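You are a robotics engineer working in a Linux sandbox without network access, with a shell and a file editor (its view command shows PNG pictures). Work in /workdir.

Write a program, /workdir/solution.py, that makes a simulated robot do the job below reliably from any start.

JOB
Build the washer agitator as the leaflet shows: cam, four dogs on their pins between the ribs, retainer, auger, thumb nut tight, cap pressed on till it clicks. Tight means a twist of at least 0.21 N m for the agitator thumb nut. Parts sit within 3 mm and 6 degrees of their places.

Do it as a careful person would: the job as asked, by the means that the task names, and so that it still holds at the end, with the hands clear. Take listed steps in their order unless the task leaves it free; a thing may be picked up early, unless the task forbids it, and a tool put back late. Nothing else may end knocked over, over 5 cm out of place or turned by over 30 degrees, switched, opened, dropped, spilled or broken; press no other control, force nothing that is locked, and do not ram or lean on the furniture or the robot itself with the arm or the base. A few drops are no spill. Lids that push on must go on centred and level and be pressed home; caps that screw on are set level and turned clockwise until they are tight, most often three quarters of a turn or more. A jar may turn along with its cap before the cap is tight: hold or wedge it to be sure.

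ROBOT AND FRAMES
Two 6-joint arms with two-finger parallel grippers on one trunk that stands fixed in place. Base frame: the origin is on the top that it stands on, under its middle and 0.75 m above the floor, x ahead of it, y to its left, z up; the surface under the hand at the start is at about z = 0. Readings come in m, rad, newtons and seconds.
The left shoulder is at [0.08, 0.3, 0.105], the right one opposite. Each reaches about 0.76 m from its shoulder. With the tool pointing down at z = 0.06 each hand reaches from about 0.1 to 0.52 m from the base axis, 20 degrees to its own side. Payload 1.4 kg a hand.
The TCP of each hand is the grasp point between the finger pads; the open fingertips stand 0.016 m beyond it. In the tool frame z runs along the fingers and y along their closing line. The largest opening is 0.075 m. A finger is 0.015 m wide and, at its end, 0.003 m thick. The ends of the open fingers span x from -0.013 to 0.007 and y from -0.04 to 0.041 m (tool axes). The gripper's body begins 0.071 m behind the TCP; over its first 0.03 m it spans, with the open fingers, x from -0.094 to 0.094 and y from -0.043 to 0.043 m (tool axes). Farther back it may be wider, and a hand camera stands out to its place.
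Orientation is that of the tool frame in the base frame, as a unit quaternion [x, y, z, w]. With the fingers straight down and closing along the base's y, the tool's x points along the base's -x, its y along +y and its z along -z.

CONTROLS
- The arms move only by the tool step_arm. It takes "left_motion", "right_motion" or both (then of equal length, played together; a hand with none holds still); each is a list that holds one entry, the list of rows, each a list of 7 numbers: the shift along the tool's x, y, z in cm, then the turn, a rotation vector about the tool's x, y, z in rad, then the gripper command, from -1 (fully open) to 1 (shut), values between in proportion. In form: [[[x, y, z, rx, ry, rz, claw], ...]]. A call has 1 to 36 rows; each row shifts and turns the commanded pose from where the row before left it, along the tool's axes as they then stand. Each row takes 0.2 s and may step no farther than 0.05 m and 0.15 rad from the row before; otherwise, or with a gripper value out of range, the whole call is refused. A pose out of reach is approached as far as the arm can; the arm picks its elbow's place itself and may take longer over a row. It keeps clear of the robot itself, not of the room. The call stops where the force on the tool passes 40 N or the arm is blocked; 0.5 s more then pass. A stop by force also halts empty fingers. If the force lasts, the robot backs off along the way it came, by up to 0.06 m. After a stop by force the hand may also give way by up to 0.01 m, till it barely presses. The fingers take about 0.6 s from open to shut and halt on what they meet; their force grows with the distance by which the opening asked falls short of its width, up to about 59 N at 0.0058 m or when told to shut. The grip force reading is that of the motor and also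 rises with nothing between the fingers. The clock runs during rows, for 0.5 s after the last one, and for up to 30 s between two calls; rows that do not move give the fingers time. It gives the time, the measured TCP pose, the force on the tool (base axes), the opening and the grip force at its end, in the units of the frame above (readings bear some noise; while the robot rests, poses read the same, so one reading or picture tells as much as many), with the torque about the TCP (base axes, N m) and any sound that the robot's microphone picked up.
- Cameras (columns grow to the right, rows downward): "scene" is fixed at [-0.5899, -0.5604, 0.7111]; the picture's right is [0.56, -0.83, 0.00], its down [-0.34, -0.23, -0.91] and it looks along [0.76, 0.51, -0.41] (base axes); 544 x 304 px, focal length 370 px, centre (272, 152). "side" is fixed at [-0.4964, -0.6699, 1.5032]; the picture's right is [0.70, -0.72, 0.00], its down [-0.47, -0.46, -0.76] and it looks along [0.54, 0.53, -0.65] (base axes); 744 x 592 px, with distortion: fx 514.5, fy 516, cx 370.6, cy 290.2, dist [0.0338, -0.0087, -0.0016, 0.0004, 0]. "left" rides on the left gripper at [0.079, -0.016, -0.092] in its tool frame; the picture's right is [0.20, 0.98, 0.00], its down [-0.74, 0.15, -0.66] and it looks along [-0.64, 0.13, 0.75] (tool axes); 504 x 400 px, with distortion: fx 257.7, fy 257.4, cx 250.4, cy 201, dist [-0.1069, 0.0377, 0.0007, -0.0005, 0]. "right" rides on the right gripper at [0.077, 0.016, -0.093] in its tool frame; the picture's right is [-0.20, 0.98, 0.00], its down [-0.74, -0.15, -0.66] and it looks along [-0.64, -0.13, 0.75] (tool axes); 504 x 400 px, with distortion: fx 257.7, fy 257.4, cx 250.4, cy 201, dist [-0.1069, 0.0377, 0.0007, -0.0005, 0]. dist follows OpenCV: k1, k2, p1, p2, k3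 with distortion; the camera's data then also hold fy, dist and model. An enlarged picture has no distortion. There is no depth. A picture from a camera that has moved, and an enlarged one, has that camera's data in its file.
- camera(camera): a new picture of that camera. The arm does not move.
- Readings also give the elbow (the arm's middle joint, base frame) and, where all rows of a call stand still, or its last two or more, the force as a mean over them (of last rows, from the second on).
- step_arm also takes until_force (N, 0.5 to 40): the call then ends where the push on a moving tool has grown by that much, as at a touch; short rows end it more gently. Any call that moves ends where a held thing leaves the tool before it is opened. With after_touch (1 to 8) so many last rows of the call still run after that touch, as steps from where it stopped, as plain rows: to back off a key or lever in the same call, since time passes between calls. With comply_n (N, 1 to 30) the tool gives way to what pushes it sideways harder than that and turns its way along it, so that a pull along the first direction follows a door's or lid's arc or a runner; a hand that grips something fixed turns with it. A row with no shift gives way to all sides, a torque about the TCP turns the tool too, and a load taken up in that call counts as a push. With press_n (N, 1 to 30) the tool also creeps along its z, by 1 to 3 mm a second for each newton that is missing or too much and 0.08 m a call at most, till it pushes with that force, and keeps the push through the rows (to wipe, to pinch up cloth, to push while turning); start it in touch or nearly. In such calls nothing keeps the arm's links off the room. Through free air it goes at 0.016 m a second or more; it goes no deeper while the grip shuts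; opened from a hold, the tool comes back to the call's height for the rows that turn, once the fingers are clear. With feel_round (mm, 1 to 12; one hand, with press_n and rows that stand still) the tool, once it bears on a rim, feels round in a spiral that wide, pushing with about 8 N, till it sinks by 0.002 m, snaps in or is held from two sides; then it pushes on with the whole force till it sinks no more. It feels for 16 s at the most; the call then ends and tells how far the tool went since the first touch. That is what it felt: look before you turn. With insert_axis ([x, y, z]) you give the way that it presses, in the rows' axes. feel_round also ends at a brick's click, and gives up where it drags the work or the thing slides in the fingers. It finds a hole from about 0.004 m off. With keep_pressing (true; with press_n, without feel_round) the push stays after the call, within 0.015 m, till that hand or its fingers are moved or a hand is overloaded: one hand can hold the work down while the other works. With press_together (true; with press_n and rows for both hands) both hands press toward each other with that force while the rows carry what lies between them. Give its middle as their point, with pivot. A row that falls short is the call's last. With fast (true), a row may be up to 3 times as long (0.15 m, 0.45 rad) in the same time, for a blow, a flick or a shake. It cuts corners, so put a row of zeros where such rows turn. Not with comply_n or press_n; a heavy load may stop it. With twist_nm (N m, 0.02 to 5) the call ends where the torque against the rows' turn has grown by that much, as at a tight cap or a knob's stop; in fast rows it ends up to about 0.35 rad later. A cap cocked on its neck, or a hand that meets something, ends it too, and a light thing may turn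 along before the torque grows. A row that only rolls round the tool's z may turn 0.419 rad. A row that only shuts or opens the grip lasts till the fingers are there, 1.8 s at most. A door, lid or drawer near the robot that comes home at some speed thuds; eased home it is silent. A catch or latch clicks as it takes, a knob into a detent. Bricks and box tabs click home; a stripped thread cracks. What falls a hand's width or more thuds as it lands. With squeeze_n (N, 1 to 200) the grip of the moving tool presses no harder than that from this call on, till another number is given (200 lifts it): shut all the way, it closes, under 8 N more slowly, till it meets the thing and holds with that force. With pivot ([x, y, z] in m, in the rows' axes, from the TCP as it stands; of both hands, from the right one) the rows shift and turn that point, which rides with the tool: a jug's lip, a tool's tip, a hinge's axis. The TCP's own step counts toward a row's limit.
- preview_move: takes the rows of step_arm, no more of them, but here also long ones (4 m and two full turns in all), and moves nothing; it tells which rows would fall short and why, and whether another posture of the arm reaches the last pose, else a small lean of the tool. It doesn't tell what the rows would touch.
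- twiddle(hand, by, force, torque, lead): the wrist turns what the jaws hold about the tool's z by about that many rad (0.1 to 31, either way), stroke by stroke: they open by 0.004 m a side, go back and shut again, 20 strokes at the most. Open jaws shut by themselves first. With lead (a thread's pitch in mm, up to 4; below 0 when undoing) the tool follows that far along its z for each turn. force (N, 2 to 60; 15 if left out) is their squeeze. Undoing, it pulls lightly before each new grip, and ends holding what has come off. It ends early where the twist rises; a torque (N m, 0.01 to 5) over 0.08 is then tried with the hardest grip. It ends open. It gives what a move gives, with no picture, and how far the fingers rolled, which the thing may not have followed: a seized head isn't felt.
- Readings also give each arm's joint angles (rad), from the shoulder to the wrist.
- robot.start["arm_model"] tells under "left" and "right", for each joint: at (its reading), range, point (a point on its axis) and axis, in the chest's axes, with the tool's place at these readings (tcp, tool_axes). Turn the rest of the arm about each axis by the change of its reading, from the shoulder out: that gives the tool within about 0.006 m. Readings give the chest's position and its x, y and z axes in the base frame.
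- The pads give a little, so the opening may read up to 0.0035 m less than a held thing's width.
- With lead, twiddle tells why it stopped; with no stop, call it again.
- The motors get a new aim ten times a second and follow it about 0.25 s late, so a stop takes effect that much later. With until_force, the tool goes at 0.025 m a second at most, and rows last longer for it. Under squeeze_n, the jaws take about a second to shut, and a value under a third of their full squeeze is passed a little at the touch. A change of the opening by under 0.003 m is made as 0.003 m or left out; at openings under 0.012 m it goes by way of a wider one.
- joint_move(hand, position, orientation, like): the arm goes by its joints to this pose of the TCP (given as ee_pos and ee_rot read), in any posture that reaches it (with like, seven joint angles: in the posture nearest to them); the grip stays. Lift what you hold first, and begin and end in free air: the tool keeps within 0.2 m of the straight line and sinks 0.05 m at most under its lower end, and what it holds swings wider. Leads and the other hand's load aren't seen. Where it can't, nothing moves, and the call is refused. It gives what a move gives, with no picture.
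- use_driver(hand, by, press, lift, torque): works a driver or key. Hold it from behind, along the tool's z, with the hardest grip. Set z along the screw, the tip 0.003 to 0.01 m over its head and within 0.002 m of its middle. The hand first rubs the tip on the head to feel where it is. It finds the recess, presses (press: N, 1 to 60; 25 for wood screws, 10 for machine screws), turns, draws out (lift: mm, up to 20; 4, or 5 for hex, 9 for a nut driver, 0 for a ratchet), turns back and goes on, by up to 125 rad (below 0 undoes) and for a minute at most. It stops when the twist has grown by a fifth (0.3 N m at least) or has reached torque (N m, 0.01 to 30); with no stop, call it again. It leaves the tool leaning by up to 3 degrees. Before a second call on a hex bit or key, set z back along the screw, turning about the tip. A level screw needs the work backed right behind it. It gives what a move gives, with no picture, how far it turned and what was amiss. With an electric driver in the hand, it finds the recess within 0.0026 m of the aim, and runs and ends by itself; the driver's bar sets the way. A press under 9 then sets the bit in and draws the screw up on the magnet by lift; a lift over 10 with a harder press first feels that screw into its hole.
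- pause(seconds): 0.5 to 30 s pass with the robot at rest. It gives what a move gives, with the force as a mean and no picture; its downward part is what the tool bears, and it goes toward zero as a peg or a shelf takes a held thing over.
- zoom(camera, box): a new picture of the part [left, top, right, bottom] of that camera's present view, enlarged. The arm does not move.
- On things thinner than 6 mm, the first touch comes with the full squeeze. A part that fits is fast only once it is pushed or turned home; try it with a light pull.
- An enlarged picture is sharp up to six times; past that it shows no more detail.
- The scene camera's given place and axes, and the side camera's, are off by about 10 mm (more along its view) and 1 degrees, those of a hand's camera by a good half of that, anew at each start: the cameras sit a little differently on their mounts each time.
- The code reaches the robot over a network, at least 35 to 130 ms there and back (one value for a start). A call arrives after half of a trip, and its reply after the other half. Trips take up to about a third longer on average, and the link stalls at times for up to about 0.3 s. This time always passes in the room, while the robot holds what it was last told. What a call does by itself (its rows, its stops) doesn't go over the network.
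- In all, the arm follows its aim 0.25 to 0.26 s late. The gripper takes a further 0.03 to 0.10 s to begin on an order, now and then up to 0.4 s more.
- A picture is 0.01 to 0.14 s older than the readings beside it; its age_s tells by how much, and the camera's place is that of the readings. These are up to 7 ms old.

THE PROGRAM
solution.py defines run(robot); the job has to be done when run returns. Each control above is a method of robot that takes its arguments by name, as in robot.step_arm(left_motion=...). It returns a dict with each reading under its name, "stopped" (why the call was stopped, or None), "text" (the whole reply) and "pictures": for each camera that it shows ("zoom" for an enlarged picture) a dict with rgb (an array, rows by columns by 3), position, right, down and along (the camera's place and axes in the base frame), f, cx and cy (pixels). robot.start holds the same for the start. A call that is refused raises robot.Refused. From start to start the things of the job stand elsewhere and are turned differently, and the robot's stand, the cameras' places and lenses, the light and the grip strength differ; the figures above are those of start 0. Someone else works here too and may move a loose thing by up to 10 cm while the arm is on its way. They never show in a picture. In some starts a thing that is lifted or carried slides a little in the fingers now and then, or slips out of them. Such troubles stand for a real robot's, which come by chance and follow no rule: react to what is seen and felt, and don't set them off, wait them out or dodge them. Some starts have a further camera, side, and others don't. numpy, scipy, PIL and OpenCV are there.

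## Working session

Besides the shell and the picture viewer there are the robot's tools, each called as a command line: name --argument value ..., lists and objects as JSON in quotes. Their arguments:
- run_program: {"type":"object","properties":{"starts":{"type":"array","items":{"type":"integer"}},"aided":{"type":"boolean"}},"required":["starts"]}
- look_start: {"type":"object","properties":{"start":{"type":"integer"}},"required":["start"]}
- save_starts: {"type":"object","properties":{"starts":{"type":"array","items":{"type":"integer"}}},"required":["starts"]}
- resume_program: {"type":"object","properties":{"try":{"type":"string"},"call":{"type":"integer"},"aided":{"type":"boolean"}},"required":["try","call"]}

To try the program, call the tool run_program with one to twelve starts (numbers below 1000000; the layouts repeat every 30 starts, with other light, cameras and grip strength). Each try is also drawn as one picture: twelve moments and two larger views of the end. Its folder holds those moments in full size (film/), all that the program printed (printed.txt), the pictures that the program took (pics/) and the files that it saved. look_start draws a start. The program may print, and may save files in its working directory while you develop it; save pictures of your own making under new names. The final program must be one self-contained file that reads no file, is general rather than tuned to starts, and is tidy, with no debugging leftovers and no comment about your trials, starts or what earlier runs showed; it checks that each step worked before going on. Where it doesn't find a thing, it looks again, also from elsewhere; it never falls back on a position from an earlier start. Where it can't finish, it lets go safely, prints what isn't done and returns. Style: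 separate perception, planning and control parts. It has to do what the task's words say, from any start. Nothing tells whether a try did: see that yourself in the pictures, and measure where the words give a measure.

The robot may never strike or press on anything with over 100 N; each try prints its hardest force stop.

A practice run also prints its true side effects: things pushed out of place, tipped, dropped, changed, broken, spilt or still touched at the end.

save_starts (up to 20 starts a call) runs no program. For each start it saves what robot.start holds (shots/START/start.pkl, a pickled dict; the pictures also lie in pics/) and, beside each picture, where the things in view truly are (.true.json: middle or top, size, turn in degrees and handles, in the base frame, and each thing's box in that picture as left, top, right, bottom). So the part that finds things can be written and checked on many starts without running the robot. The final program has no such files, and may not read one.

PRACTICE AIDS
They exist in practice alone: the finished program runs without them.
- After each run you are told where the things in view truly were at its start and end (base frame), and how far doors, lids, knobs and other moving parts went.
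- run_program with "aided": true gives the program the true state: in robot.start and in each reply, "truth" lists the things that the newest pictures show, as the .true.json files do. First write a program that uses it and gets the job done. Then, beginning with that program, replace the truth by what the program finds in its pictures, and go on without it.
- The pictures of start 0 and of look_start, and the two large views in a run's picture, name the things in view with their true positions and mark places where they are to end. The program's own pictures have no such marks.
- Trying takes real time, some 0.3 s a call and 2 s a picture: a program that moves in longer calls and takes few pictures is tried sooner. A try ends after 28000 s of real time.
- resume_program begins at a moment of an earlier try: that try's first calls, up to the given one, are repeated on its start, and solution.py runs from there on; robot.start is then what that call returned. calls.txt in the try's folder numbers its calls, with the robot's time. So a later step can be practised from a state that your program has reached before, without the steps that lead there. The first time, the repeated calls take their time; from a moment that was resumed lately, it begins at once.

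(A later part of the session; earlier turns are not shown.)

```bash
cd /workdir && cat src/30_vision.py src/40_model.py
```

```text
# ======================================================================================
# Perception: fitting shapes to pictures
# ======================================================================================

Fit = namedtuple("Fit", "pose score information")
GOOD_FIT = 0.45


class View:
    """An undistorted picture, its camera's pose, and covers: (shape, pose) of what may hide things."""

    def __init__(self, picture, camera, covers=()):
        self.camera, self.covers = camera, list(covers)
        self.focal = picture["f"]
        self.centre = np.array([picture["cx"], picture["cy"]]) - 0.5
        self.rgb = np.asarray(picture["rgb"], np.float32) / 255
        if "dist" in picture:
            given, wanted = (np.array([[self.focal, 0, self.centre[0]], [0, fy, self.centre[1]], [0, 0, 1]])
                             for fy in (picture["fy"], self.focal))
            self.rgb = cv2.undistort(self.rgb, given, np.array(picture["dist"], float), None, wanted)
        self.lab = cv2.cvtColor(self.rgb, cv2.COLOR_RGB2Lab)
        self.size = np.array(self.rgb.shape[1::-1])

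    def seen_from(self, origin):
        """The same view, with all poses given in another frame."""
        view = copy.copy(self)
        view.camera = inverse(origin) @ self.camera
        view.covers = [(shape, inverse(origin) @ pose) for shape, pose in self.covers]
        return view

    def behind(self, things):
        """The same view, in which these things hide what lies behind them."""
        view = copy.copy(self)
        view.covers = self.covers + [(thing.kind.shape, thing.pose) for thing in things]
        return view

    def local(self, points):
        return (points - self.camera[:3, 3]) @ self.camera[:3, :3]

    def pixels(self, points):
        local = self.local(points)
        return self.focal * local[..., :2] / np.maximum(local[..., 2:], MM) + self.centre

    def pixel_size(self, point):
        return max(self.local(point)[2], 0.02) / self.focal

    def read(self, image, pixels):
        pixels = pixels.astype(np.float32)
        return np.concatenate([cv2.remap(image, rows, None, cv2.INTER_LINEAR)
                               for rows in np.array_split(pixels, 1 + len(pixels) // 30000)])

    def shows(self, points, own=()):
        pixels = self.pixels(points)
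        shown = np.all((pixels > 4) & (pixels < self.size - 5), 1)
        for shape, pose in [*own, *self.covers]:
            back = inverse(pose)
            for piece in shape:
                shown[shown] = ~piece.hides(apply(back, points[shown]), apply(back, self.camera[:3, 3]))
        return shown

    def outline(self, shape, pose, gap=4):
        """The shape's visible edge points, gap pixels apart, and their directions, in its own frame."""
        eye = apply(inverse(pose), self.camera[:3, 3])
        edges = [piece.edges(eye, gap * self.pixel_size(pose[:3, 3])) for piece in shape]
        points, along = (np.vstack(part) for part in zip(*edges))
        shown = self.shows(apply(pose, points), [(shape, pose)])
        return points[shown], along[shown]

    def normals(self, pose, points, along):
        ahead = self.pixels(apply(pose, points + 0.1 * MM * along)) - self.pixels(apply(pose, points))
        return unit(ahead)[:, ::-1] * (1, -1)

    @cached_property
    def edge_field(self):
        """Edge strength (up to 1) times the cosine and sine of twice the edge's angle."""
        smooth = cv2.GaussianBlur(self.lab, (0, 0), 1.2)
        gx, gy = cv2.Sobel(smooth, -1, 1, 0) / 8, cv2.Sobel(smooth, -1, 0, 1) / 8
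        xx, yy, xy = (gx * gx).sum(2), (gy * gy).sum(2), (gx * gy).sum(2)
        return cv2.GaussianBlur(np.dstack([xx - yy, 2 * xy]) / (xx + yy + 1.5)[..., None], (0, 0), 0.8)

    @cached_property
    def colours(self):
        """Hue, saturation and value, with the table as white."""
        palest = self.rgb.min(2)
        low, high = np.percentile(palest, (80, 92))
        white = self.rgb[(palest >= low) & (palest <= high)].mean(0)
        return cv2.cvtColor(self.rgb / white, cv2.COLOR_RGB2HSV)

    def share_of_colour(self, colour, points):
        """For each row of points, the share that shows this colour."""
        low, high = np.array(colour, np.float32).T
        return self.read(cv2.inRange(self.colours, low, high), self.pixels(points)).mean(1) / 255

    def nearest_edges(self, pixels, normals, tolerance):
        """For each pixel: how far along its normal the likeliest edge lies, and that edge's strength."""
        reach = int(np.ceil(2.5 * tolerance + 1))
        line = pixels[:, None] + np.arange(-reach - 3, reach + 4)[:, None] * normals[:, None]
        line = np.clip(line, 2, self.size - 3)
        aside = 1.5 * normals[:, None, ::-1] * (1, -1)
        profile = sum(self.read(self.lab, line + k * aside) for k in (-1, 0, 1)) / 3
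        slope = norm(gaussian_filter1d(profile, max(0.8, tolerance / 6), axis=1, order=1))
        before, here, after = slope[:, 2:-4], slope[:, 3:-3], slope[:, 4:-2]
        peak = (here > before) & (here >= after)
        distance = np.arange(-reach, reach + 1) + peak * (before - after) / np.minimum(
            2 * (before - 2 * here + after), -1e-6)
        strength = peak * here ** 2 / (here ** 2 + 1.5 ** 2)
        best = np.arange(len(pixels)), (strength * np.exp(-0.5 * (distance / tolerance) ** 2)).argmax(1)
        return distance[best], strength[best]


def shape_size(shape):
    return norm(shape[0].edges(UP, 5 * MM)[0]).max()


def agreement(view, shape, pose, shifts):
    """How well the picture's edges follow the shape's, for each shift of its pose."""
    points, along = view.outline(shape, pose)
    if len(points) < 12:
        return np.zeros(len(shifts))
    some = slice(None, None, 1 + len(points) // 300)
    nx, ny = view.normals(pose, points[some], along[some]).T
    field = view.read(view.edge_field, view.pixels(apply(pose, points[some]) + shifts[:, None]))
    return (field * np.c_[nx * nx - ny * ny, 2 * nx * ny]).sum(2).mean(1)


def refine(view, shape, pose, spread, expected=None):
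    """Draws a pose onto the picture's edges. spread is the doubt about the expected pose, per axis."""
    expected = pose if expected is None else expected
    prior = np.diag(np.asarray(spread, float) ** -2)
    wide = np.clip(min(spread[3:]) * shape_size(shape) / view.pixel_size(pose[:3, 3]), 4, 10)
    for tolerances in ((wide, 0.7 * wide, 0.5 * wide), (3, 2, 1.5), (1, 1)):
        points, along = view.outline(shape, pose)
        if len(points) < 15:
            return Fit(pose, 0.0, np.zeros((6, 6)))
        for tolerance in tolerances:
            placed, normals = apply(pose, points), view.normals(pose, points, along)
            distance, strength = view.nearest_edges(view.pixels(placed), normals, tolerance)
            local = view.local(placed)
            rate = np.c_[normals, -(normals * local[:, :2]).sum(1) / local[:, 2]] * view.focal / local[:, 2:]
            rate = rate @ view.camera[:3, :3].T
            jacobian = np.c_[rate, np.cross(placed - pose[:3, 3], rate)]
            step = np.zeros(6)
            for _ in range(4):
                weight = strength / (1 + (2 * (distance - jacobian @ step) / tolerance) ** 2) ** 2 / tolerance ** 2
                information = jacobian.T @ (weight[:, None] * jacobian) / 3
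                step = np.linalg.solve(information + prior,
                                       jacobian.T @ (weight * distance) / 3 - prior @ offset(pose, expected))
            pose = nudge(pose, step)
    return Fit(pose, float(np.mean(strength * (np.abs(distance - jacobian @ step) < 1.2))), information)


def track(view, shape, expected, spread, reach, turns=((0, 0, 0),)):
    """Fits a shape that lies within reach of the expected place, in one of these turns or near it."""
    pixel = view.pixel_size(expected[:3, 3])
    sight = unit(expected[:3, 3] - view.camera[:3, 3])
    steps = np.arange(-int(reach / pixel / 2.5), int(reach / pixel / 2.5) + 1) * 2.5 * pixel
    across = grid(steps, steps) @ view.camera[:3, :2].T
    depths = np.arange(-int(reach / 0.005) - 1, int(reach / 0.005) + 2) * 0.005
    shifts = np.vstack([across + depth * sight for depth in depths])
    starts = []
    for turn in turns:
        pose = nudge(expected, np.r_[0, 0, 0, turn])
        scores = agreement(view, shape, pose, shifts)
        starts.append((scores.max(), frame(shifts[scores.argmax()]) @ pose))
    starts.sort(key=lambda start: -start[0])
    return max((refine(view, shape, pose, spread, expected) for _, pose in starts[:2]), key=lambda fit: fit.score)


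def best_yaw(view, kind, pose):
    """The pose spun about its axis to where the kind's details show."""
    if not kind.period:
        return pose
    poses = [pose @ spin(angle * DEG) for angle in np.linspace(0, kind.period, 18 + kind.period // 20, False)]
    shifts = grid((-1, 0, 1), (-1, 0, 1), (0,)) * view.pixel_size(pose[:3, 3])
    return max(poses, key=lambda spun: agreement(view, kind.shape, spun, shifts).max())


def detect(view, kind, floors, spread):
    """All upright things of a kind that stand on one of these heights, the best fit first."""
    radius, height = np.array(kind.patch) * MM
    spacing = 1.5 * MM if radius < 10 * MM else 2 * MM
    tile = grid(*[np.arange(-18 * MM, 18 * MM, spacing)] * 2, floors)
    patch = ring(radius, height, 8)
    corners = grid(np.arange(0.07, 0.56, 0.036), np.arange(-0.7, 0.7, 0.036), (0,))
    candidates = []
    for corner in corners[view.shows(corners + height * UP) & (unit(view.camera[:3, 3] - corners)[:, 2] > 0.55)]:
        shifts = tile[view.share_of_colour(kind.colour, (corner + tile)[:, None] + patch) > 0.6]
        if len(shifts):
            scores = agreement(view, kind.shape[:1], frame(corner), shifts)
            candidates.append((scores.max(), frame(corner + shifts[scores.argmax()])))
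    fits = []
    for score, pose in sorted(candidates, key=lambda candidate: -candidate[0])[:2 + 2 * kind.count]:
        if score > 0.25 and all(apart(pose, fit.pose) > 22 * MM for fit in fits):
            body = refine(view, kind.shape[:1], pose, spread)
            fit = refine(view, kind.shape, best_yaw(view, kind, body.pose), spread)
            if fit.score > GOOD_FIT and view.shows(apply(fit.pose, patch)).mean() > 0.7:
                fits.append(fit)
    return sorted(fits, key=lambda fit: -fit.score)[:kind.count]


def camera_mount(pictures, nominal):
    """The camera's pose on the tool, from the outline of the open fingers in its pictures."""
    fingers = [Wire(corners) for corners in both_fingers(FINGER_OUTLINE, FULL_OPENING)]
    fits = [track(View(picture, nominal), fingers, np.eye(4), [6 * MM] * 3 + [0.5 * DEG] * 3, 21 * MM)
            for picture in pictures]
    steps = [offset(fit.pose, np.eye(4)) for fit in fits if fit.score > 0.8 * max(other.score for other in fits)]
    return inverse(nudge(np.eye(4), np.median(steps, 0))) @ nominal


# ======================================================================================
# Perception: where the hand truly is
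# ======================================================================================

JOINTS = [0, 1, 3, 4, 5, 6]  # the readings that belong to real joints
ELBOW_FOLD = 2.19  # folded farther, the hand meets the upper arm


class ArmModel:
    """An arm's kinematics, as its readings have them and as its camera shows them to be."""
    DOUBT = np.r_[0.01, 0.015, 0.025, 0.045, 0.045, 0.045, [1.5 * MM] * 3, [0.008] * 3]

    def __init__(self, start, hand):
        given = start["arm_model"][hand]
        chest = np.array(start["chest position"])
        self.home, self.limits = np.array(given["at"])[JOINTS], np.array(given["range"])[JOINTS]
        self.limits[2, 1] = ELBOW_FOLD
        self.points, self.axes = np.array(given["point"])[JOINTS] + chest, unit(np.array(given["axis"])[JOINTS])
        self.home_tool = frame(given["tcp"] + chest, Rotation.from_matrix(np.transpose(given["tool_axes"])).as_rotvec())
        self.errors = np.zeros(12)  # the joints' zero errors, then the tool's shift and turn on the wrist
        self.sightings = []

    def chain(self, joints):
        """For rows of joint angles: the tool's poses, and each joint's point and axis."""
        moved = np.tile(np.eye(4), (len(joints), 1, 1))
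        points, axes = [], []
        for point, axis, angles in zip(self.points, self.axes, (joints - self.home).T):
            points.append(moved[:, :3, :3] @ point + moved[:, :3, 3])
            axes.append(moved[:, :3, :3] @ axis)
            link = np.tile(np.eye(4), (len(joints), 1, 1))
            link[:, :3, :3] = Rotation.from_rotvec(angles[:, None] * axis).as_matrix()
            link[:, :3, 3] = point - link[:, :3, :3] @ point
            moved = moved @ link
        return moved @ self.home_tool, np.stack(points, 1), np.stack(axes, 1)

    def read_poses(self, joints):
        return self.chain(joints)[0]

    def true_poses(self, joints, errors=None):
        errors = self.errors if errors is None else errors
        return self.chain(joints + errors[:6])[0] @ frame(errors[6:9], errors[9:])

    def corrected(self, joints, poses, errors=None):
        """The true poses that go with these joint and pose readings."""
        return self.true_poses(joints, errors) @ inverse(self.read_poses(joints)) @ poses

    def azimuth(self, points):
        return np.arctan2(*(points[..., :2] - self.points[0, :2]).T[::-1])

    def solve(self, poses):
        """Joint readings that truly give these poses, and how far they stay from their limits (< 0: no way)."""
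        goals = poses @ inverse(frame(self.errors[6:9], self.errors[9:]))
        joints = np.tile((0, 0.3, 1.5, 1.3, np.pi / 2, 0), (len(goals), 1))
        joints[:, 0] = self.azimuth(goals[:, :3, 3])
        joints[:, 5] = (joints[:, 0] - np.arctan2(goals[:, 1, 0], goals[:, 0, 0])) % (2 * np.pi) - np.pi
        for _ in range(14):
            reached, points, axes = self.chain(joints)
            miss = offset(goals, reached) * (1, 1, 1, 0.2, 0.2, 0.2)
            rates = np.concatenate([np.cross(axes, reached[:, None, :3, 3] - points), 0.2 * axes], 2)
            step = np.linalg.solve(rates @ rates.transpose(0, 2, 1) + 1e-5 * np.eye(6), rates @ miss[..., None])[..., 0]
            joints += step / np.maximum(1, 2 * np.abs(step).max(1, keepdims=True))
        joints -= self.errors[:6]
        room = np.minimum(joints - self.limits[:, 0], self.limits[:, 1] - joints).min(1)
        return joints, np.where(norm(miss) < 0.2 * MM, room, -1)

    def learn(self, joints, pose, fit, landmark):
        """Adds a sighting of an upright landmark (fit, in the tool's frame) and estimates the errors anew."""
        doubt = inverse(fit.information + np.eye(6)) + np.diag([0.5 * MM] * 3 + [0.004] * 3) ** 2
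        self.sightings.append((joints, pose, fit.pose, np.linalg.cholesky(inverse(doubt)).T, landmark))
        joints, poses, seen, weights, landmarks = zip(*self.sightings)
        joints, poses, seen, weights = map(np.array, (joints, poses, seen, weights))
        distinct = list(dict.fromkeys(landmarks))
        which = [distinct.index(landmark) for landmark in landmarks]

        def places(unknowns):
            return np.array([nudge(landmark.pose, np.r_[x, y, 0, 0, 0, yaw])
                             for landmark, (x, y, yaw) in zip(distinct, unknowns[12:].reshape(-1, 3))])

        def misfit(unknowns):
            expected = inverse(self.corrected(joints, poses, unknowns[:12])) @ places(unknowns)[which]
            return np.r_[(weights @ offset(expected, seen)[..., None]).ravel(), unknowns[:12] / self.DOUBT]

        best = least_squares(misfit, np.r_[self.errors, np.zeros(3 * len(distinct))], loss="soft_l1", f_scale=2,
                             x_scale=0.01).x
        self.errors = best[:12]
        for landmark, place in zip(distinct, places(best)):
            landmark.pose = place
```

```bash
cd /workdir && cat src/50_planning.py src/60_control.py
```

```text
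# ======================================================================================
# Planning
# ======================================================================================

FAR_EDGE = 0.44  # the hands avoid the back of the table, where the leaflet and other tall things stand
MAST = (0, 0, 0.06, 0, 1)  # a cylinder: x, y, radius, bottom, top
JOINT_ROOM = 0.03
HOVER = 35 * MM
GAPE = 15 * MM  # how much wider than a part the fingers open to take it,
RELEASE = 8 * MM  # and to let it go


def symmetries(kind):
    return np.array([spin(angle * DEG) for angle in range(0, 360, kind.period or 15)])


def cylinders(things):
    rows = [MAST]
    for thing in things:
        for x, radius, bottom, top in np.array(thing.kind.bulk) * MM:
            low, high = apply(thing.pose, [(x, 0, bottom), (x, 0, top)])
            lean = radius * np.sin(tilt_of(thing.pose))
            rows.append((*(low + high)[:2] / 2, radius + norm((high - low)[:2]) / 2,
                         min(low[2], high[2]) - lean, max(low[2], high[2]) + lean))
    return np.array(rows)


def skin(kind):
    """Points over a part's surface."""
    rings = []
    for x, radius, bottom, top in np.array(kind.bulk) * MM:
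        rings += [ring(r, bottom, 6 + int(r / 0.0015)) + (x, 0, 0) for r in np.arange(radius, 0, -0.012)]
        rings.append(ring(radius, top, 6 + int(radius / 0.0015)) + (x, 0, 0))
    return np.vstack(rings)


def hand_points(opening, lens):
    """Points over the fingers, the palm, the wrist and the camera, in the tool's frame."""
    heights, backs, thicknesses = np.array(FINGER_SECTIONS[::-1]).T
    finger = [(x, y, z) for z in np.linspace(16, -57, 9) for y in (0, np.interp(z, heights, thicknesses))
              for x in np.linspace(np.interp(z, heights, backs), 6, 2 + int((16 - z) / 9))]
    palm = grid(np.linspace(*PALM[0], 9), np.linspace(*PALM[1], 8), PALM[2][1:])
    wrist = [ring(34, z, 10) - (44, 0, 0) for z in (-90, -130, -170, -210)]
    camera = lens / MM + (9, 0, -9) + np.vstack([22 * unit(grid(*[(-1, 0, 1)] * 3)), [(-35, 0, -8), (-60, 0, -10)]])
    return np.vstack([*both_fingers(finger, opening), palm, *wrist, camera]) * MM


def clearance(poses, points, obstacles):
    """For each pose, the least distance from the points that it carries to the obstacles."""
    placed = apply(poses, points).astype(np.float32)
    least = np.full(len(poses), 0.1)
    low, high = placed.min((0, 1)) - 0.03, placed.max((0, 1)) + 0.03
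    for x, y, radius, bottom, top in obstacles:
        if low[0] - radius < x < high[0] + radius and low[1] - radius < y < high[1] + radius and top > low[2]:
            beside = np.hypot(placed[..., 0] - x, placed[..., 1] - y) - radius
            least = np.minimum(least, np.maximum(beside, np.abs(placed[..., 2] - (top + bottom) / 2)
                                                 - (top - bottom) / 2).min(1))
    return least


class Planner:
    """Chooses poses and ways for one arm."""

    def __init__(self, model, mount):
        self.model, self.mount = model, mount
        self.random = np.random.default_rng(0)

    def body(self, opening, load=None):
        points = hand_points(opening, self.mount[:3, 3])
        return points if load is None else np.vstack([points, apply(load.pose, skin(load.kind))])

    def merit(self, poses, body, obstacles, lift=0.0, least=2 * MM):
        """How good it is to have the hand at each pose and up to lift over it; -inf where it cannot be."""
        joints, room = self.model.solve(poses)
        if lift:
            room = np.minimum(room, self.model.solve(raised(poses, lift))[1])
        merit = np.full(len(poses), -np.inf)
        ok = room > JOINT_ROOM
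        if ok.any():
            clear = clearance(poses[ok], body, obstacles)
            if lift:
                clear = np.minimum(clear, clearance(raised(poses[ok], lift / 2), body, obstacles))
            placed = apply(poses[ok], body)
            bulky = placed[:, body[:, 2] < -0.05, 2].min(1) > 0.025
            beyond = np.maximum(placed[..., 0].max(1) - FAR_EDGE, 0)
            merit[ok] = np.where((clear > least) & bulky, np.minimum(room[ok] / 0.15, 1) + np.minimum(clear / 0.01, 1)
                                 - beyond / 0.02 - 0.1 * np.abs(joints[ok, 5]), -np.inf)
        return merit

    def viewpoints(self, point, distances, body, obstacles):
        """Poses from which the camera sees a point clear of the fingers, the best first."""
        sight = self.mount[:3, :3] @ unit(np.array([0, -0.27, 1]))
        azimuth = self.model.azimuth(point)
        poses = np.array([hand_frame(point, azimuth + heading * DEG, pitch * DEG) @ frame(-self.mount[:3, 3] - far * sight)
                          for heading, pitch, far in grid(range(-120, 121, 20), range(-10, 41, 10), distances)])
        merit = self.merit(poses, body, obstacles, least=20 * MM) - 0.5 * norm(poses[:, :2, 2])
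        merit[poses[:, 2, 3] < 0.06] = -np.inf
        return poses[np.argsort(-merit)[:np.isfinite(merit).sum()]]

    def transfer(self, thing, goals, lift, obstacles, grasps=None):
        """The grasp that best suits both taking a thing and having it at one of the goals (and lift over it).

        Gives the merit, the grasp, and the spin of the thing's own frame that goes with it.
        """
        best = (-np.inf, None, None)
        turns = symmetries(thing.kind)
        for grasp in thing.kind.grasps if grasps is None else grasps:
            there = self.merit(goals @ grasp.tool, self.body(grasp.width + RELEASE), obstacles, lift).max()
            if there > -np.inf:
                here = self.merit(thing.pose @ turns @ grasp.tool, self.body(grasp.width + GAPE), obstacles, HOVER)
                merit = here.max() + there - norm(grasp.tool[:2, 2])
                best = max(best, (merit, grasp, turns[here.argmax()]), key=lambda option: option[0])
        return best

    def route(self, start, goal, body, obstacles):
        """Joint angles along a short, free way to a pose."""
        ends, room = self.model.solve(goal[None])
        if room[0] < 0:
            raise Setback("a pose is out of reach")

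        def along(*stops):
            legs = [np.linspace(a, b, 2 + int(np.abs((b - a) * (1, 1, 1, 0.6, 0.6, 0.4)).max() / 0.03))[1:]
                    for a, b in zip(stops, stops[1:])]
            return np.vstack([stops[0], *legs])

        def clear(path):
            poses = self.model.true_poses(path)
            placed = apply(poses, body)
            return np.minimum.reduce([clearance(poses, body, obstacles), placed[..., 2].min(1) - 0.011,
                                      FAR_EDGE + 0.05 - placed[..., 0].max(1)])

        def free(path):
            return np.all(clear(path) > np.minimum(15 * MM, np.minimum(
                slack[0] + 0.02 * norm(path - start), slack[1] + 0.02 * norm(path - ends[0]))))

        slack = clear(np.array([start, ends[0]])) - 2 * MM
        if free(along(start, ends[0])):
            return along(start, ends[0])
        for scatter, count in ((0.15, 1), (0.3, 1), (0.25, 2), (0.45, 2)):
            between = start + np.sort(self.random.uniform(size=(60, count, 1)), 1) * (ends[0] - start)
            between = np.clip(between + self.random.normal(0, scatter, between.shape) - (0, 0.5 * scatter, 0, 0, 0, 0),
                              *(self.model.limits + (0.05, -0.05)).T)
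            for path in sorted((along(start, *stops, ends[0]) for stops in between), key=len):
                if free(path[::4]) and free(path):
                    return path
        raise Setback("no free way for the arm")


# ======================================================================================
# Control
# ======================================================================================

class Link:
    """The robot and its latest readings."""

    def __init__(self, robot):
        self.robot, self.readings = robot, robot.start

    def call(self, control, **arguments):
        try:
            reply = getattr(self.robot, control)(**arguments)
        except self.robot.Refused as refusal:
            raise Setback(f"{control} was refused: {refusal}") from refusal
        if "left_ee_pos" in reply:
            self.readings = reply
        return reply


class Arm:
    """One arm with its hand and camera. Poses given to it and by it are true ones, not readings."""

    def __init__(self, link, hand):
        self.link, self.hand = link, hand
        self.model = ArmModel(link.robot.start, hand)
        self.aim = self.read_pose
        self.claw = -1.0
        self.load = None  # the Thing in the fingers, posed in the tool's frame
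        self.lens = self.link.call("camera", camera=hand)["pictures"][hand]
        axes = Rotation.from_matrix(np.transpose([self.lens[axis] for axis in ("right", "down", "along")]))
        self.given_mount = inverse(self.read_pose) @ frame(self.lens["position"], axes.as_rotvec())
        self.mount = camera_mount([self.lens], self.given_mount)

    def reading(self, name):
        return np.array(self.link.readings[f"{self.hand}_{name}"], float)

    @property
    def read_pose(self):
        return frame(self.reading("ee_pos"), Rotation.from_quat(self.reading("ee_rot")).as_rotvec())

    @property
    def joints(self):
        return self.reading("joint angles")[JOINTS]

    @property
    def opening(self):
        return float(self.reading("opening"))

    @property
    def tool(self):
        return self.model.corrected(self.joints[None], self.read_pose)[0]

    def look(self, point=None, radius=None):
        """A view from the hand's camera: all of it, or enlarged round a point."""
        camera, covers = self.tool @ self.mount, [(hand_cover(self.opening), self.tool)]
        if point is None:
            return View(self.link.call("camera", camera=self.hand)["pictures"][self.hand], camera, covers)
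        whole = View(self.lens, camera)
        half = whole.size / 2 * np.clip(radius / whole.pixel_size(point) / (whole.size[1] / 2), 1 / 5, 1)
        middle = np.clip(whole.pixels(point), half, whole.size - half)
        reply = self.link.call("zoom", camera=self.hand, box=np.r_[middle - half, middle + half].tolist())
        return View(reply["pictures"]["zoom"], camera, covers)

    def follow(self, aims, **options):
        """Leads the commanded pose through these readings, one row each; tells why it stopped, if it did."""
        stops = [self.aim]
        for aim in aims:
            start, step = stops[-1], offset(aim, stops[-1])
            count = 1 + int(max(norm(step[:3]) / 0.048, norm(step[3:]) / 0.145))
            stops += [nudge(start, step * (i + 1) / count) for i in range(count)]
        stops = np.array(stops)
        steps = offset(inverse(stops[:-1]) @ stops[1:], np.eye(4)) * (100, 100, 100, 1, 1, 1)
        rows = np.c_[steps, np.full(len(steps), self.claw)].tolist()
        for first in range(0, len(rows), 36):
            reply = self.link.call("step_arm", **{f"{self.hand}_motion": [rows[first:first + 36]]}, **options)
            self.aim = stops[min(first + 36, len(rows))]
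            lag = offset(self.aim, self.read_pose)
            if reply["stopped"]:
                self.aim = self.read_pose
                return reply["stopped"]
            if not options and (norm(lag[:3]) > 20 * MM or norm(lag[3:]) > 5 * DEG):
                self.relax()
                return "it fell short of its aim"
        return None

    def relax(self):
        """Sets the commanded pose to the present one."""
        self.aim = self.read_pose
        self.link.call("joint_move", hand=self.hand, position=self.aim[:3, 3].tolist(),
                       orientation=Rotation.from_matrix(self.aim[:3, :3]).as_quat().tolist())

    def drive(self, path, speed):
        """Moves along rows of joint angles, easing in and out."""
        poses = self.model.read_poses(path)
        steps = offset(poses[1:], poses[:-1])
        rows = np.r_[0, np.cumsum(np.maximum(norm(steps[:, :3]) / (0.2 * speed), norm(steps[:, 3:]) / 0.11) + 1e-9)]
        ticks = np.linspace(0, 1, 2 + int(1.3 * rows[-1]))[1:]
        at = rows[-1] * (ticks - 0.25 * np.sin(2 * np.pi * ticks) / (2 * np.pi))
        stopped = self.follow(self.model.read_poses(np.transpose([np.interp(at, rows, joint) for joint in path.T])))
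        if stopped:
            raise Setback(f"the {self.hand} arm was stopped: {stopped}")

    def glide(self, goal, speed=0.06):
        """Moves the tool in a straight line."""
        start = self.tool
        joints, room = self.model.solve(np.array([nudge(start, share * offset(goal, start))
                                                  for share in np.linspace(0, 1, 8)]))
        if room[1:].min() < -0.02:
            raise Setback("a pose is out of reach")
        self.drive(joints, speed)

    def miss(self, goal, point):
        """The step from the tool's pose to the goal, the shift being that of a point in the tool's frame."""
        return offset(goal @ frame(point), self.tool @ frame(point))

    def shift_aim(self, step, point, **options):
        return self.follow([nudge(self.aim @ frame(point), step) @ frame(-point)], **options)

    def settle(self, goal, point=np.zeros(3), within=0.7 * MM):
        """Works off what the soft joints leave of the way to a goal."""
        for _ in range(10):
            miss = self.miss(goal, point)
            if norm(miss[:3] * (1, 1, 0.6)) < within and norm(miss[3:]) < 1 * DEG:
                return
            miss[:3] *= min(1, 5 * MM / norm(miss[:3]))
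            if self.shift_aim(miss * (0.8, 0.8, 0.8, 0.5, 0.5, 0.5), point):
                raise Setback(f"the {self.hand} arm was stopped")

    def lower(self, goal, point, stride):
        """Steps down the vertical through a goal till the hand is held up; gives its height over the goal."""
        heights = []
        while True:
            miss = self.miss(goal, point)
            heights.append(-miss[2])
            print("   lower", miss * 1e3, "lag %.1f" % ((self.read_pose - self.aim)[2, 3] * 1e3), self.reading("force"))
            if heights[-1] < -4 * MM or len(heights) > 3 and heights[-4] - heights[-1] < 2.5 * MM:
                return heights[-1]
            step = miss * (0.5, 0.5, 0, 0.3, 0.3, 0.3) - np.r_[stride(heights[-1]) * UP, 0, 0, 0]
            if self.shift_aim(step, point):
                raise Setback(f"the {self.hand} arm was stopped")

    def open(self, opening):
        self.claw = float(np.clip(1 - 2 * opening / FULL_OPENING, -1, 1))
        self.follow([self.aim] * 2)

    def shut(self, squeeze):
        self.claw = 1.0
        self.follow([self.aim] * 3, squeeze_n=squeeze)
```

```bash
cd /workdir && cat src/70_skills.py src/80_job.py dev/hooks.py solution.py dev/build.sh
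```

```text
# ======================================================================================
# Skills of one arm
# ======================================================================================

BOARD = 8 * MM  # the height of the parts boards' floors
KINDS = [BASE, AUGER, CAM, RETAINER, CAP, DOG, NUT]  # in the order of their size
ROUGH = np.r_[[15 * MM] * 3, [4 * DEG] * 2, 10 * DEG]  # doubts about poses: before the arm is calibrated,
STANDING = np.r_[5 * MM, 5 * MM, 3 * MM, 0.6 * DEG, 0.6 * DEG, 10 * DEG]  # of a thing that stands upright,
HELD = np.r_[3 * MM, 1 * MM, 3 * MM, 2 * DEG, 5 * DEG, 5 * DEG]  # and of one in the fingers, in the tool's axes
SQUEEZE = 25
APPROACH = 14 * MM
TABLE = ((0, 360), (0, 0.2), (0.6, 2))  # its colour


def extent(kind):
    """The middle of a kind's shape and the radius of a ball round it."""
    points = skin(kind)
    middle = (points.min(0) + points.max(0)) / 2
    return middle, norm(points - middle).max()


class Worker:
    """Looks for things, takes them and puts them down with one arm. The list of things is shared."""

    def __init__(self, arm, things):
        self.arm, self.things = arm, things
        self.planner = Planner(arm.model, arm.mount)
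        self.side = 1 if arm.hand == "left" else -1
        self.unfound = []  # kinds whose things may be anywhere

    # ---- getting about

    def others(self, *spared):
        return [thing for thing in self.things if thing not in spared]

    def obstacles(self, *spared):
        unknown = [(0, 0, 1, 0, skin(kind)[:, 2].max() + BOARD / 2) for kind in KINDS if self.missing(kind)]
        return np.vstack([cylinders(self.others(*spared)), *unknown])

    def body(self):
        return self.planner.body(self.arm.opening, self.arm.load)

    def travel(self, goal):
        path = self.planner.route(self.arm.joints, goal, self.body(), self.obstacles())
        self.arm.drive(path, 0.12 if self.arm.load else 0.18)

    def park(self):
        self.travel(hand_frame((0.27, 0.36 * self.side, 0.2), 0, 14 * DEG))

    def go_to_see(self, point, distances):
        for pose in self.planner.viewpoints(point, distances, self.body(), self.obstacles())[:4]:
            try:
                return self.travel(pose)
            except Setback as setback:
                print(setback)
        raise Setback("no place to look from")

    # ---- looking

    def missing(self, kind):
        held = self.arm.load is not None and self.arm.load.kind is kind
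        return kind.count - held - sum(thing.kind is kind for thing in self.things)

    def close_up(self, *things, border=8 * MM):
        """An enlarged view of some things."""
        balls = [(apply(thing.pose, extent(thing.kind)[0]), extent(thing.kind)[1]) for thing in things]
        middle = np.mean([centre for centre, _ in balls], 0)
        return self.arm.look(middle, max(norm(centre - middle) + radius for centre, radius in balls) + border)

    def sight(self, thing, view=None, spread=STANDING, reach=8 * MM):
        """Measures a thing anew where it is thought to be; gives the fit, or None if it is not there."""
        view = (view or self.close_up(thing, border=reach)).behind(self.others(thing))
        turns = [angle * DEG * UP for angle in ((0, -8, 8) if thing.kind.period else (0,))]
        fit = track(view, thing.kind.shape, levelled(thing.pose), spread, reach, turns)
        if fit.score < GOOD_FIT:
            return None
        thing.pose = fit.pose
        return fit

    def is_new(self, thing):
        """Whether a thing stands apart from all known ones."""
        middle = apply(thing.pose, extent(thing.kind)[0])
        return all(norm(middle[:2] - (x, y)) > radius + 10 * MM for x, y, radius, _, _ in cylinders(self.things))

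    def search(self, kinds, near, spread=STANDING, floors=(0, BOARD)):
        """Looks over the table, starting near a place, till none of these kinds is missing."""
        places = grid((0.17, 0.28, 0.39), self.side * np.array((-0.05, 0.1, 0.25, 0.4, 0.55)), (0,))
        for place in [np.r_[near[:2], 0], *sorted(places, key=lambda place: norm(place[:2] - near[:2]))]:
            if not any(self.missing(kind) for kind in kinds):
                break
            try:
                self.go_to_see(place, (0.26, 0.3, 0.34, 0.38))
            except Setback:
                continue
            view = self.arm.look()
            for kind in filter(self.missing, kinds):
                for fit in detect(view.behind(self.things), kind, floors, spread):
                    thing = Thing(kind, fit.pose)
                    if self.missing(kind) and self.is_new(thing) and self.sight(thing, spread=spread):
                        self.things.append(thing)
        return [thing for thing in self.things if thing.kind in kinds]

    def calibrate(self, kind, near, floor):
        """Learns the errors of the joints from views of one thing in very different postures."""
        arm, postures, landmark = self.arm, [], None
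        for _ in range(14):
            if landmark is None:
                found = self.search([kind], near, ROUGH, floor + np.arange(-20, 21, 8) * MM)
                if not found:
                    raise Setback(f"the {kind.name} was not found")
                landmark = found[0]
            elif len(postures) == 7:
                return
            else:
                middle, radius = extent(kind)
                poses = self.planner.viewpoints(apply(landmark.pose, middle), 0.14 + radius + np.array((0, 0.04, 0.08)),
                                                self.body(), self.obstacles())
                joints = arm.model.solve(poses)[0]
                novelty = norm((joints[:, None] - np.array(postures)) * (2, 1, 1, 2, 2, 0.7)).min(1)
                self.travel(poses[novelty.argmax()])
            fit = self.sight(landmark, spread=ROUGH, reach=25 * MM if len(postures) < 3 else 12 * MM)
            if fit is None:
                near = landmark.pose[:3, 3]
                self.things.remove(landmark)
                landmark = None
                continue
            postures.append(arm.joints)
            axes = np.kron(np.eye(2), arm.tool[:3, :3])
            landmark.pose = frame((*fit.pose[:2, 3], floor), yaw_of(fit.pose) * UP)
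            arm.model.learn(arm.joints, arm.read_pose,
                            Fit(inverse(arm.tool) @ fit.pose, fit.score, axes.T @ fit.information @ axes), landmark)
        raise Setback(f"the {arm.hand} arm could not be calibrated")

    # ---- taking and putting down

    def held(self):
        """The thing in the fingers, as it is posed in the room."""
        return Thing(self.arm.load.kind, self.arm.tool @ self.arm.load.pose)

    def sight_load(self, view=None):
        """Measures anew how the load sits in the fingers."""
        load = self.arm.load
        view = (view or self.close_up(self.held())).behind(self.things).seen_from(self.arm.tool)
        fit = track(view, load.kind.shape, load.pose, HELD, 6 * MM, [(0, angle * DEG, 0) for angle in (0, -8, 8)])
        if fit.score < GOOD_FIT:
            raise Setback(f"the {load.kind.name} is not in the fingers as it should be")
        load.pose = fit.pose

    def take(self, thing, goals, lift, grasps=None):
        """Picks a thing up in such a way that it can be had at one of the goals and lift over it."""
        arm = self.arm
        for _ in range(3):
            _, grasp, turn = self.planner.transfer(thing, goals, lift, self.obstacles(thing), grasps)
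            if grasp is None:
                raise Setback(f"no grasp suits the {thing.kind.name}")
            planned = thing.pose = thing.pose @ turn
            arm.open(grasp.width + GAPE)
            self.travel(raised(planned @ grasp.tool, HOVER))
            if not self.sight(thing, reach=12 * MM):
                self.things.remove(thing)
                raise Setback(f"the {thing.kind.name} is no longer where it was")
            if apart(thing.pose, planned) < 8 * MM:
                break
        goal = levelled(thing.pose) @ grasp.tool
        arm.glide(raised(goal, 15 * MM))
        arm.settle(raised(goal, 15 * MM), within=1.5 * MM)
        arm.glide(goal)
        arm.settle(goal, within=1 * MM)
        arm.shut(SQUEEZE)
        print("   shut", arm.opening, grasp.width, arm.reading("gripper_force"))
        self.things.remove(thing)
        arm.load = Thing(thing.kind, inverse(arm.tool) @ thing.pose)
        arm.load.pose[1, 3] = inverse(grasp.tool)[1, 3]
        arm.glide(raised(arm.tool, HOVER))
        self.sight_load()

    def best_goal(self, goals, lift):
        """The one of these poses for the load that suits the hand best."""
        tools = goals @ inverse(self.arm.load.pose)
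        merit = self.planner.merit(tools, self.planner.body(self.arm.opening + RELEASE), self.obstacles(), lift, least=0)
        if merit.max() == -np.inf:
            raise Setback(f"the {self.arm.load.kind.name} cannot be brought to its place as it is held")
        return goals[merit.argmax()]

    def let_go(self, rise):
        """Opens the fingers and rises; gives the thing that was held."""
        thing, arm = self.held(), self.arm
        arm.open(arm.opening + RELEASE)
        arm.load = None
        self.things.append(thing)
        arm.glide(raised(arm.tool, rise))
        return thing

    def put_down(self, goals):
        arm = self.arm
        goal = self.best_goal(goals, HOVER)
        self.travel(raised(goal, HOVER) @ inverse(arm.load.pose))
        self.sight_load()
        tool = goal @ inverse(arm.load.pose)
        arm.glide(raised(tool, 6 * MM))
        arm.lower(tool, arm.load.pose[:3, 3], lambda height: 2.5 * MM)
        arm.glide(arm.tool)
        return self.let_go(HOVER)

    def thread_on(self, guide, seats, mouth):
        """Lowers the load onto what it fits over. seats are in the guide's frame; it begins to engage mouth over them."""
        arm = self.arm
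        seat = inverse(levelled(guide.pose)) @ self.best_goal(levelled(guide.pose) @ seats, mouth + APPROACH)

        def tool_at(height):
            return raised(levelled(guide.pose) @ seat, height) @ inverse(arm.load.pose)

        self.travel(tool_at(mouth + APPROACH))
        for height in (mouth + APPROACH, mouth + 4 * MM):
            arm.glide(tool_at(height))
            arm.settle(tool_at(height), arm.load.pose[:3, 3], 1.5 * MM)
            view = self.close_up(self.held(), guide)
            self.sight_load(view)
            if not self.sight(guide, view.behind([self.held()])):
                raise Setback(f"the {guide.kind.name} is not where it was")
        arm.settle(tool_at(mouth + 3 * MM), arm.load.pose[:3, 3])
        return arm.lower(tool_at(0), arm.load.pose[:3, 3], lambda height: 2.5 * MM)


# ======================================================================================
# The job
# ======================================================================================

class Job:
    def __init__(self, robot):
        link = Link(robot)
        self.things = []
        self.left, self.right = (Worker(Arm(link, hand), self.things) for hand in ("left", "right"))

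    def get_ready(self):
        for worker in (self.right, self.left):
            shoulder = worker.arm.model.points[0]
            place = shoulder + 0.24 * unit((worker.arm.tool[:3, 3] - shoulder) * (1, 1, 0))
            worker.arm.glide(hand_frame((*place[:2], 0.205), worker.arm.model.azimuth(place), 16 * DEG), 0.12)
        self.right.calibrate(BASE, np.array((0.25, -0.14)), 0)
        self.right.search([AUGER, CAP, NUT], np.array((0.32, -0.44)))
        self.right.park()
        self.left.calibrate(CAM, np.array((0.27, 0.28)), BOARD)
        self.left.search([RETAINER, DOG], np.array((0.33, 0.25)))
        self.left.go_to_see(np.array((0.23, 0.05, 0)), (0.3, 0.34, 0.38))
        self.middle_view = self.left.arm.look()

    def free_spot(self):
        """A bare place on the table, in easy reach of both hands."""
        spots = grid(np.arange(0.15, 0.37, 0.01), np.arange(-0.04, 0.13, 0.01), (0,))
        merit = -np.maximum(*(norm(spots[:, :2] - worker.arm.model.points[0, :2]) for worker in (self.left, self.right)))
        merit += np.minimum(clearance(np.array([frame(spot) for spot in spots]), np.array([10 * MM * UP]),
                                      cylinders(self.things)), 0.08) * 3
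        for radius in (15, 30, 45, 55):
            bare = self.middle_view.share_of_colour(TABLE, spots[:, None] + ring(radius * MM, 0, 24))
            merit -= 2 * (1 - bare)
        return spots[merit.argmax()]

    def ferry(self, thing, seats, lift):
        """The left hand sets a thing down where, and turned as, the right can take it on to its seat."""
        left, right = self.left, self.right
        spot = self.free_spot()
        poses = np.array([frame(spot, angle * DEG * UP) for angle in range(0, 360, 15)])
        if thing.kind is DOG:
            merits = np.array([right.planner.transfer(Thing(DOG, pose), seats, lift, right.obstacles(thing))[0]
                               for pose in poses])
            poses = poses[merits > merits.max() - 0.25]
        right.park()
        left.take(thing, poses, HOVER)
        thing = left.put_down(poses)
        left.park()
        return thing
"""dev-only instrumentation: logs fits, saves overlays and state"""
import sys,pickle,time,os,traceback
import main
from main import *
np.set_printoptions(suppress=True,linewidth=200,precision=1)
N=[0];CALLS=[0];TRUTH={}
def name_of(shape):
    for k in KINDS:
        if shape[0] is k.shape[0]:return k.name
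    return 'fingers'
def overlay(view,items):
    im=(np.clip(view.rgb,0,1)*255).astype(np.uint8).copy()
    for shape,pose,col in items:
        P,_=view.outline(shape,pose,6)
        for u in view.pixels(apply(pose,P)):cv2.circle(im,tuple(np.round(u*16).astype(int)),12,col,-1,cv2.LINE_AA,4)
    return im
def ps(T):return '(%.1f %.1f %.1f y%.1f t%.1f)'%(*T[:3,3]*1e3,yaw_of(T)/DEG,tilt_of(T)/DEG)
_track=main.track
def track_(view,shape,expected,*a,**k):
    t=time.time();f=_track(view,shape,expected,*a,**k);n=name_of(shape);N[0]+=1
    d=offset(f.pose,expected)
    print('  #%d c%d %s %.2f'%(N[0],CALLS[0],n,f.score),ps(f.pose),'d',d[:3]*1e3,d[3:]/DEG,'%.1fs'%(time.time()-t))
    os.makedirs('fits',exist_ok=True);im=overlay(view,[(shape,f.pose,(255,0,0))])
    cv2.putText(im,'%d %s %.2f'%(N[0],n,f.score),(4,16),0,.55,(255,0,255),2);cv2.imwrite('fits/%03d.jpg'%N[0],im[...,::-1])
    v=copy.copy(view);v.rgb=(view.rgb*255).round().astype(np.uint8);v.lab=None
    for key in('edge_field','colours'):v.__dict__.pop(key,None)
    v.covers=[(name_of(s) if isinstance(s[0],Lathe) else s,p) for s,p in v.covers]
    pickle.dump((v,n,expected,a,k,f),open('fits/%03d.pkl'%N[0],'wb'))
    return f
main.track=track_
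def load_fit(run,i):
    v,n,expected,a,k,f=pickle.load(open('%s/fits/%03d.pkl'%(run,i),'rb'));K={k.name:k for k in KINDS}
    v.rgb=v.rgb.astype(np.float32)/255;v.lab=cv2.cvtColor(v.rgb,cv2.COLOR_RGB2Lab)
    v.covers=[(K[s].shape if isinstance(s,str) else s,p) for s,p in v.covers]
    return v,K.get(n),expected,a,k,f
_call=Link.call
def call_(self,control,**k):
    CALLS[0]+=1;r=_call(self,control,**k)
    if r.get('stopped'):print('  c%d STOP'%CALLS[0],r['stopped'])
    for line in r.get('text','').split('\n'):
        if control=='step_arm' and not line.startswith(('left','right','time_s','chest','truth','stops so far')):print('  c%d TEXT'%CALLS[0],line[:300])
    for key in r:
        if 'sound' in key:print('  c%d SOUND'%CALLS[0],key,r[key])
    for t in r.get('truth',[]):TRUTH[t['name']]=t
    return r
Link.call=call_
_drive=Arm.drive
def drive_(self,path,speed):
    _drive(self,path,speed);d=offset(self.read_pose,self.aim)
    if norm(d[:3])>.007 or norm(d[3:])>.03:print('  c%d SHORT'%CALLS[0],self.hand,d*1e3,self.joints/DEG,path[-1]/DEG,ps(self.aim))
Arm.drive=drive_
def save(job,tag):
    A=[(w.arm.model.errors,w.arm.mount,w.arm.aim,w.arm.claw,w.arm.load and (w.arm.load.kind.name,w.arm.load.pose),w.arm.lens) for w in(job.left,job.right)]
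    pickle.dump((A,[(t.kind.name,t.pose) for t in job.things],job.left.arm.link.robot.start if not hasattr(job,'start0') else job.start0,CALLS[0],job.middle_view),open('state_%s.pkl'%tag,'wb'));print('SAVED',tag,'at call',CALLS[0])
def restore(robot,path):
    A,T,start,c,mv=pickle.load(open(path,'rb'));K={k.name:k for k in KINDS};CALLS[0]=c
    job=Job.__new__(Job);link=Link(robot);job.things=[Thing(K[n],p) for n,p in T];W=[];job.start0=start;job.middle_view=mv
    for hand,(e,m,aim,claw,load,lens) in zip(('left','right'),A):
        a=Arm.__new__(Arm);a.link=link;a.hand=hand;a.model=ArmModel(start,hand);a.model.errors=e;a.mount=m;a.aim=aim;a.claw=claw;a.lens=lens
        a.load=load and Thing(K[load[0]],load[1]);W.append(Worker(a,job.things))
    job.left,job.right=W;return job
import sys; sys.path.insert(0,'/workdir/dev')
from hooks import *
def run(robot):
    job=Job(robot);job.get_ready()
    for w in(job.left,job.right):print(w.arm.model.errors[:6]/DEG,w.arm.model.errors[6:]*1e3)
    for t in job.things:print(t.kind.name,ps(t.pose))
    save(job,'ready');R=job.right;get=lambda k:[t for t in job.things if t.kind is k][0]
    for k in(CAP,NUT):
        t=get(k);P=R.planner.viewpoints(t.pose[:3,3]+.01*UP,(.15,.18,.22),R.body(),R.obstacles())
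        for p in P[::len(P)//5][:5]:R.travel(p);R.sight(Thing(k,t.pose))
    base=get(BASE);az=R.arm.model.azimuth(base.pose[:3,3])
    seats=inverse(levelled(base.pose))@frame(base.pose[:3,3]+.07*UP,(az+15*DEG)*UP)@symmetries(CAM)
    cam=job.ferry(get(CAM),base.pose@seats,.081+APPROACH);save(job,'camferried')
    R.take(cam,base.pose@seats,.081+APPROACH);save(job,'camheld')
    print(R.thread_on(base,seats,.081));save(job,'camdown')
    cam=R.let_go(.08);R.sight(cam);save(job,'cam')
cat /workdir/src/*.py > /workdir/dev/main.py
```

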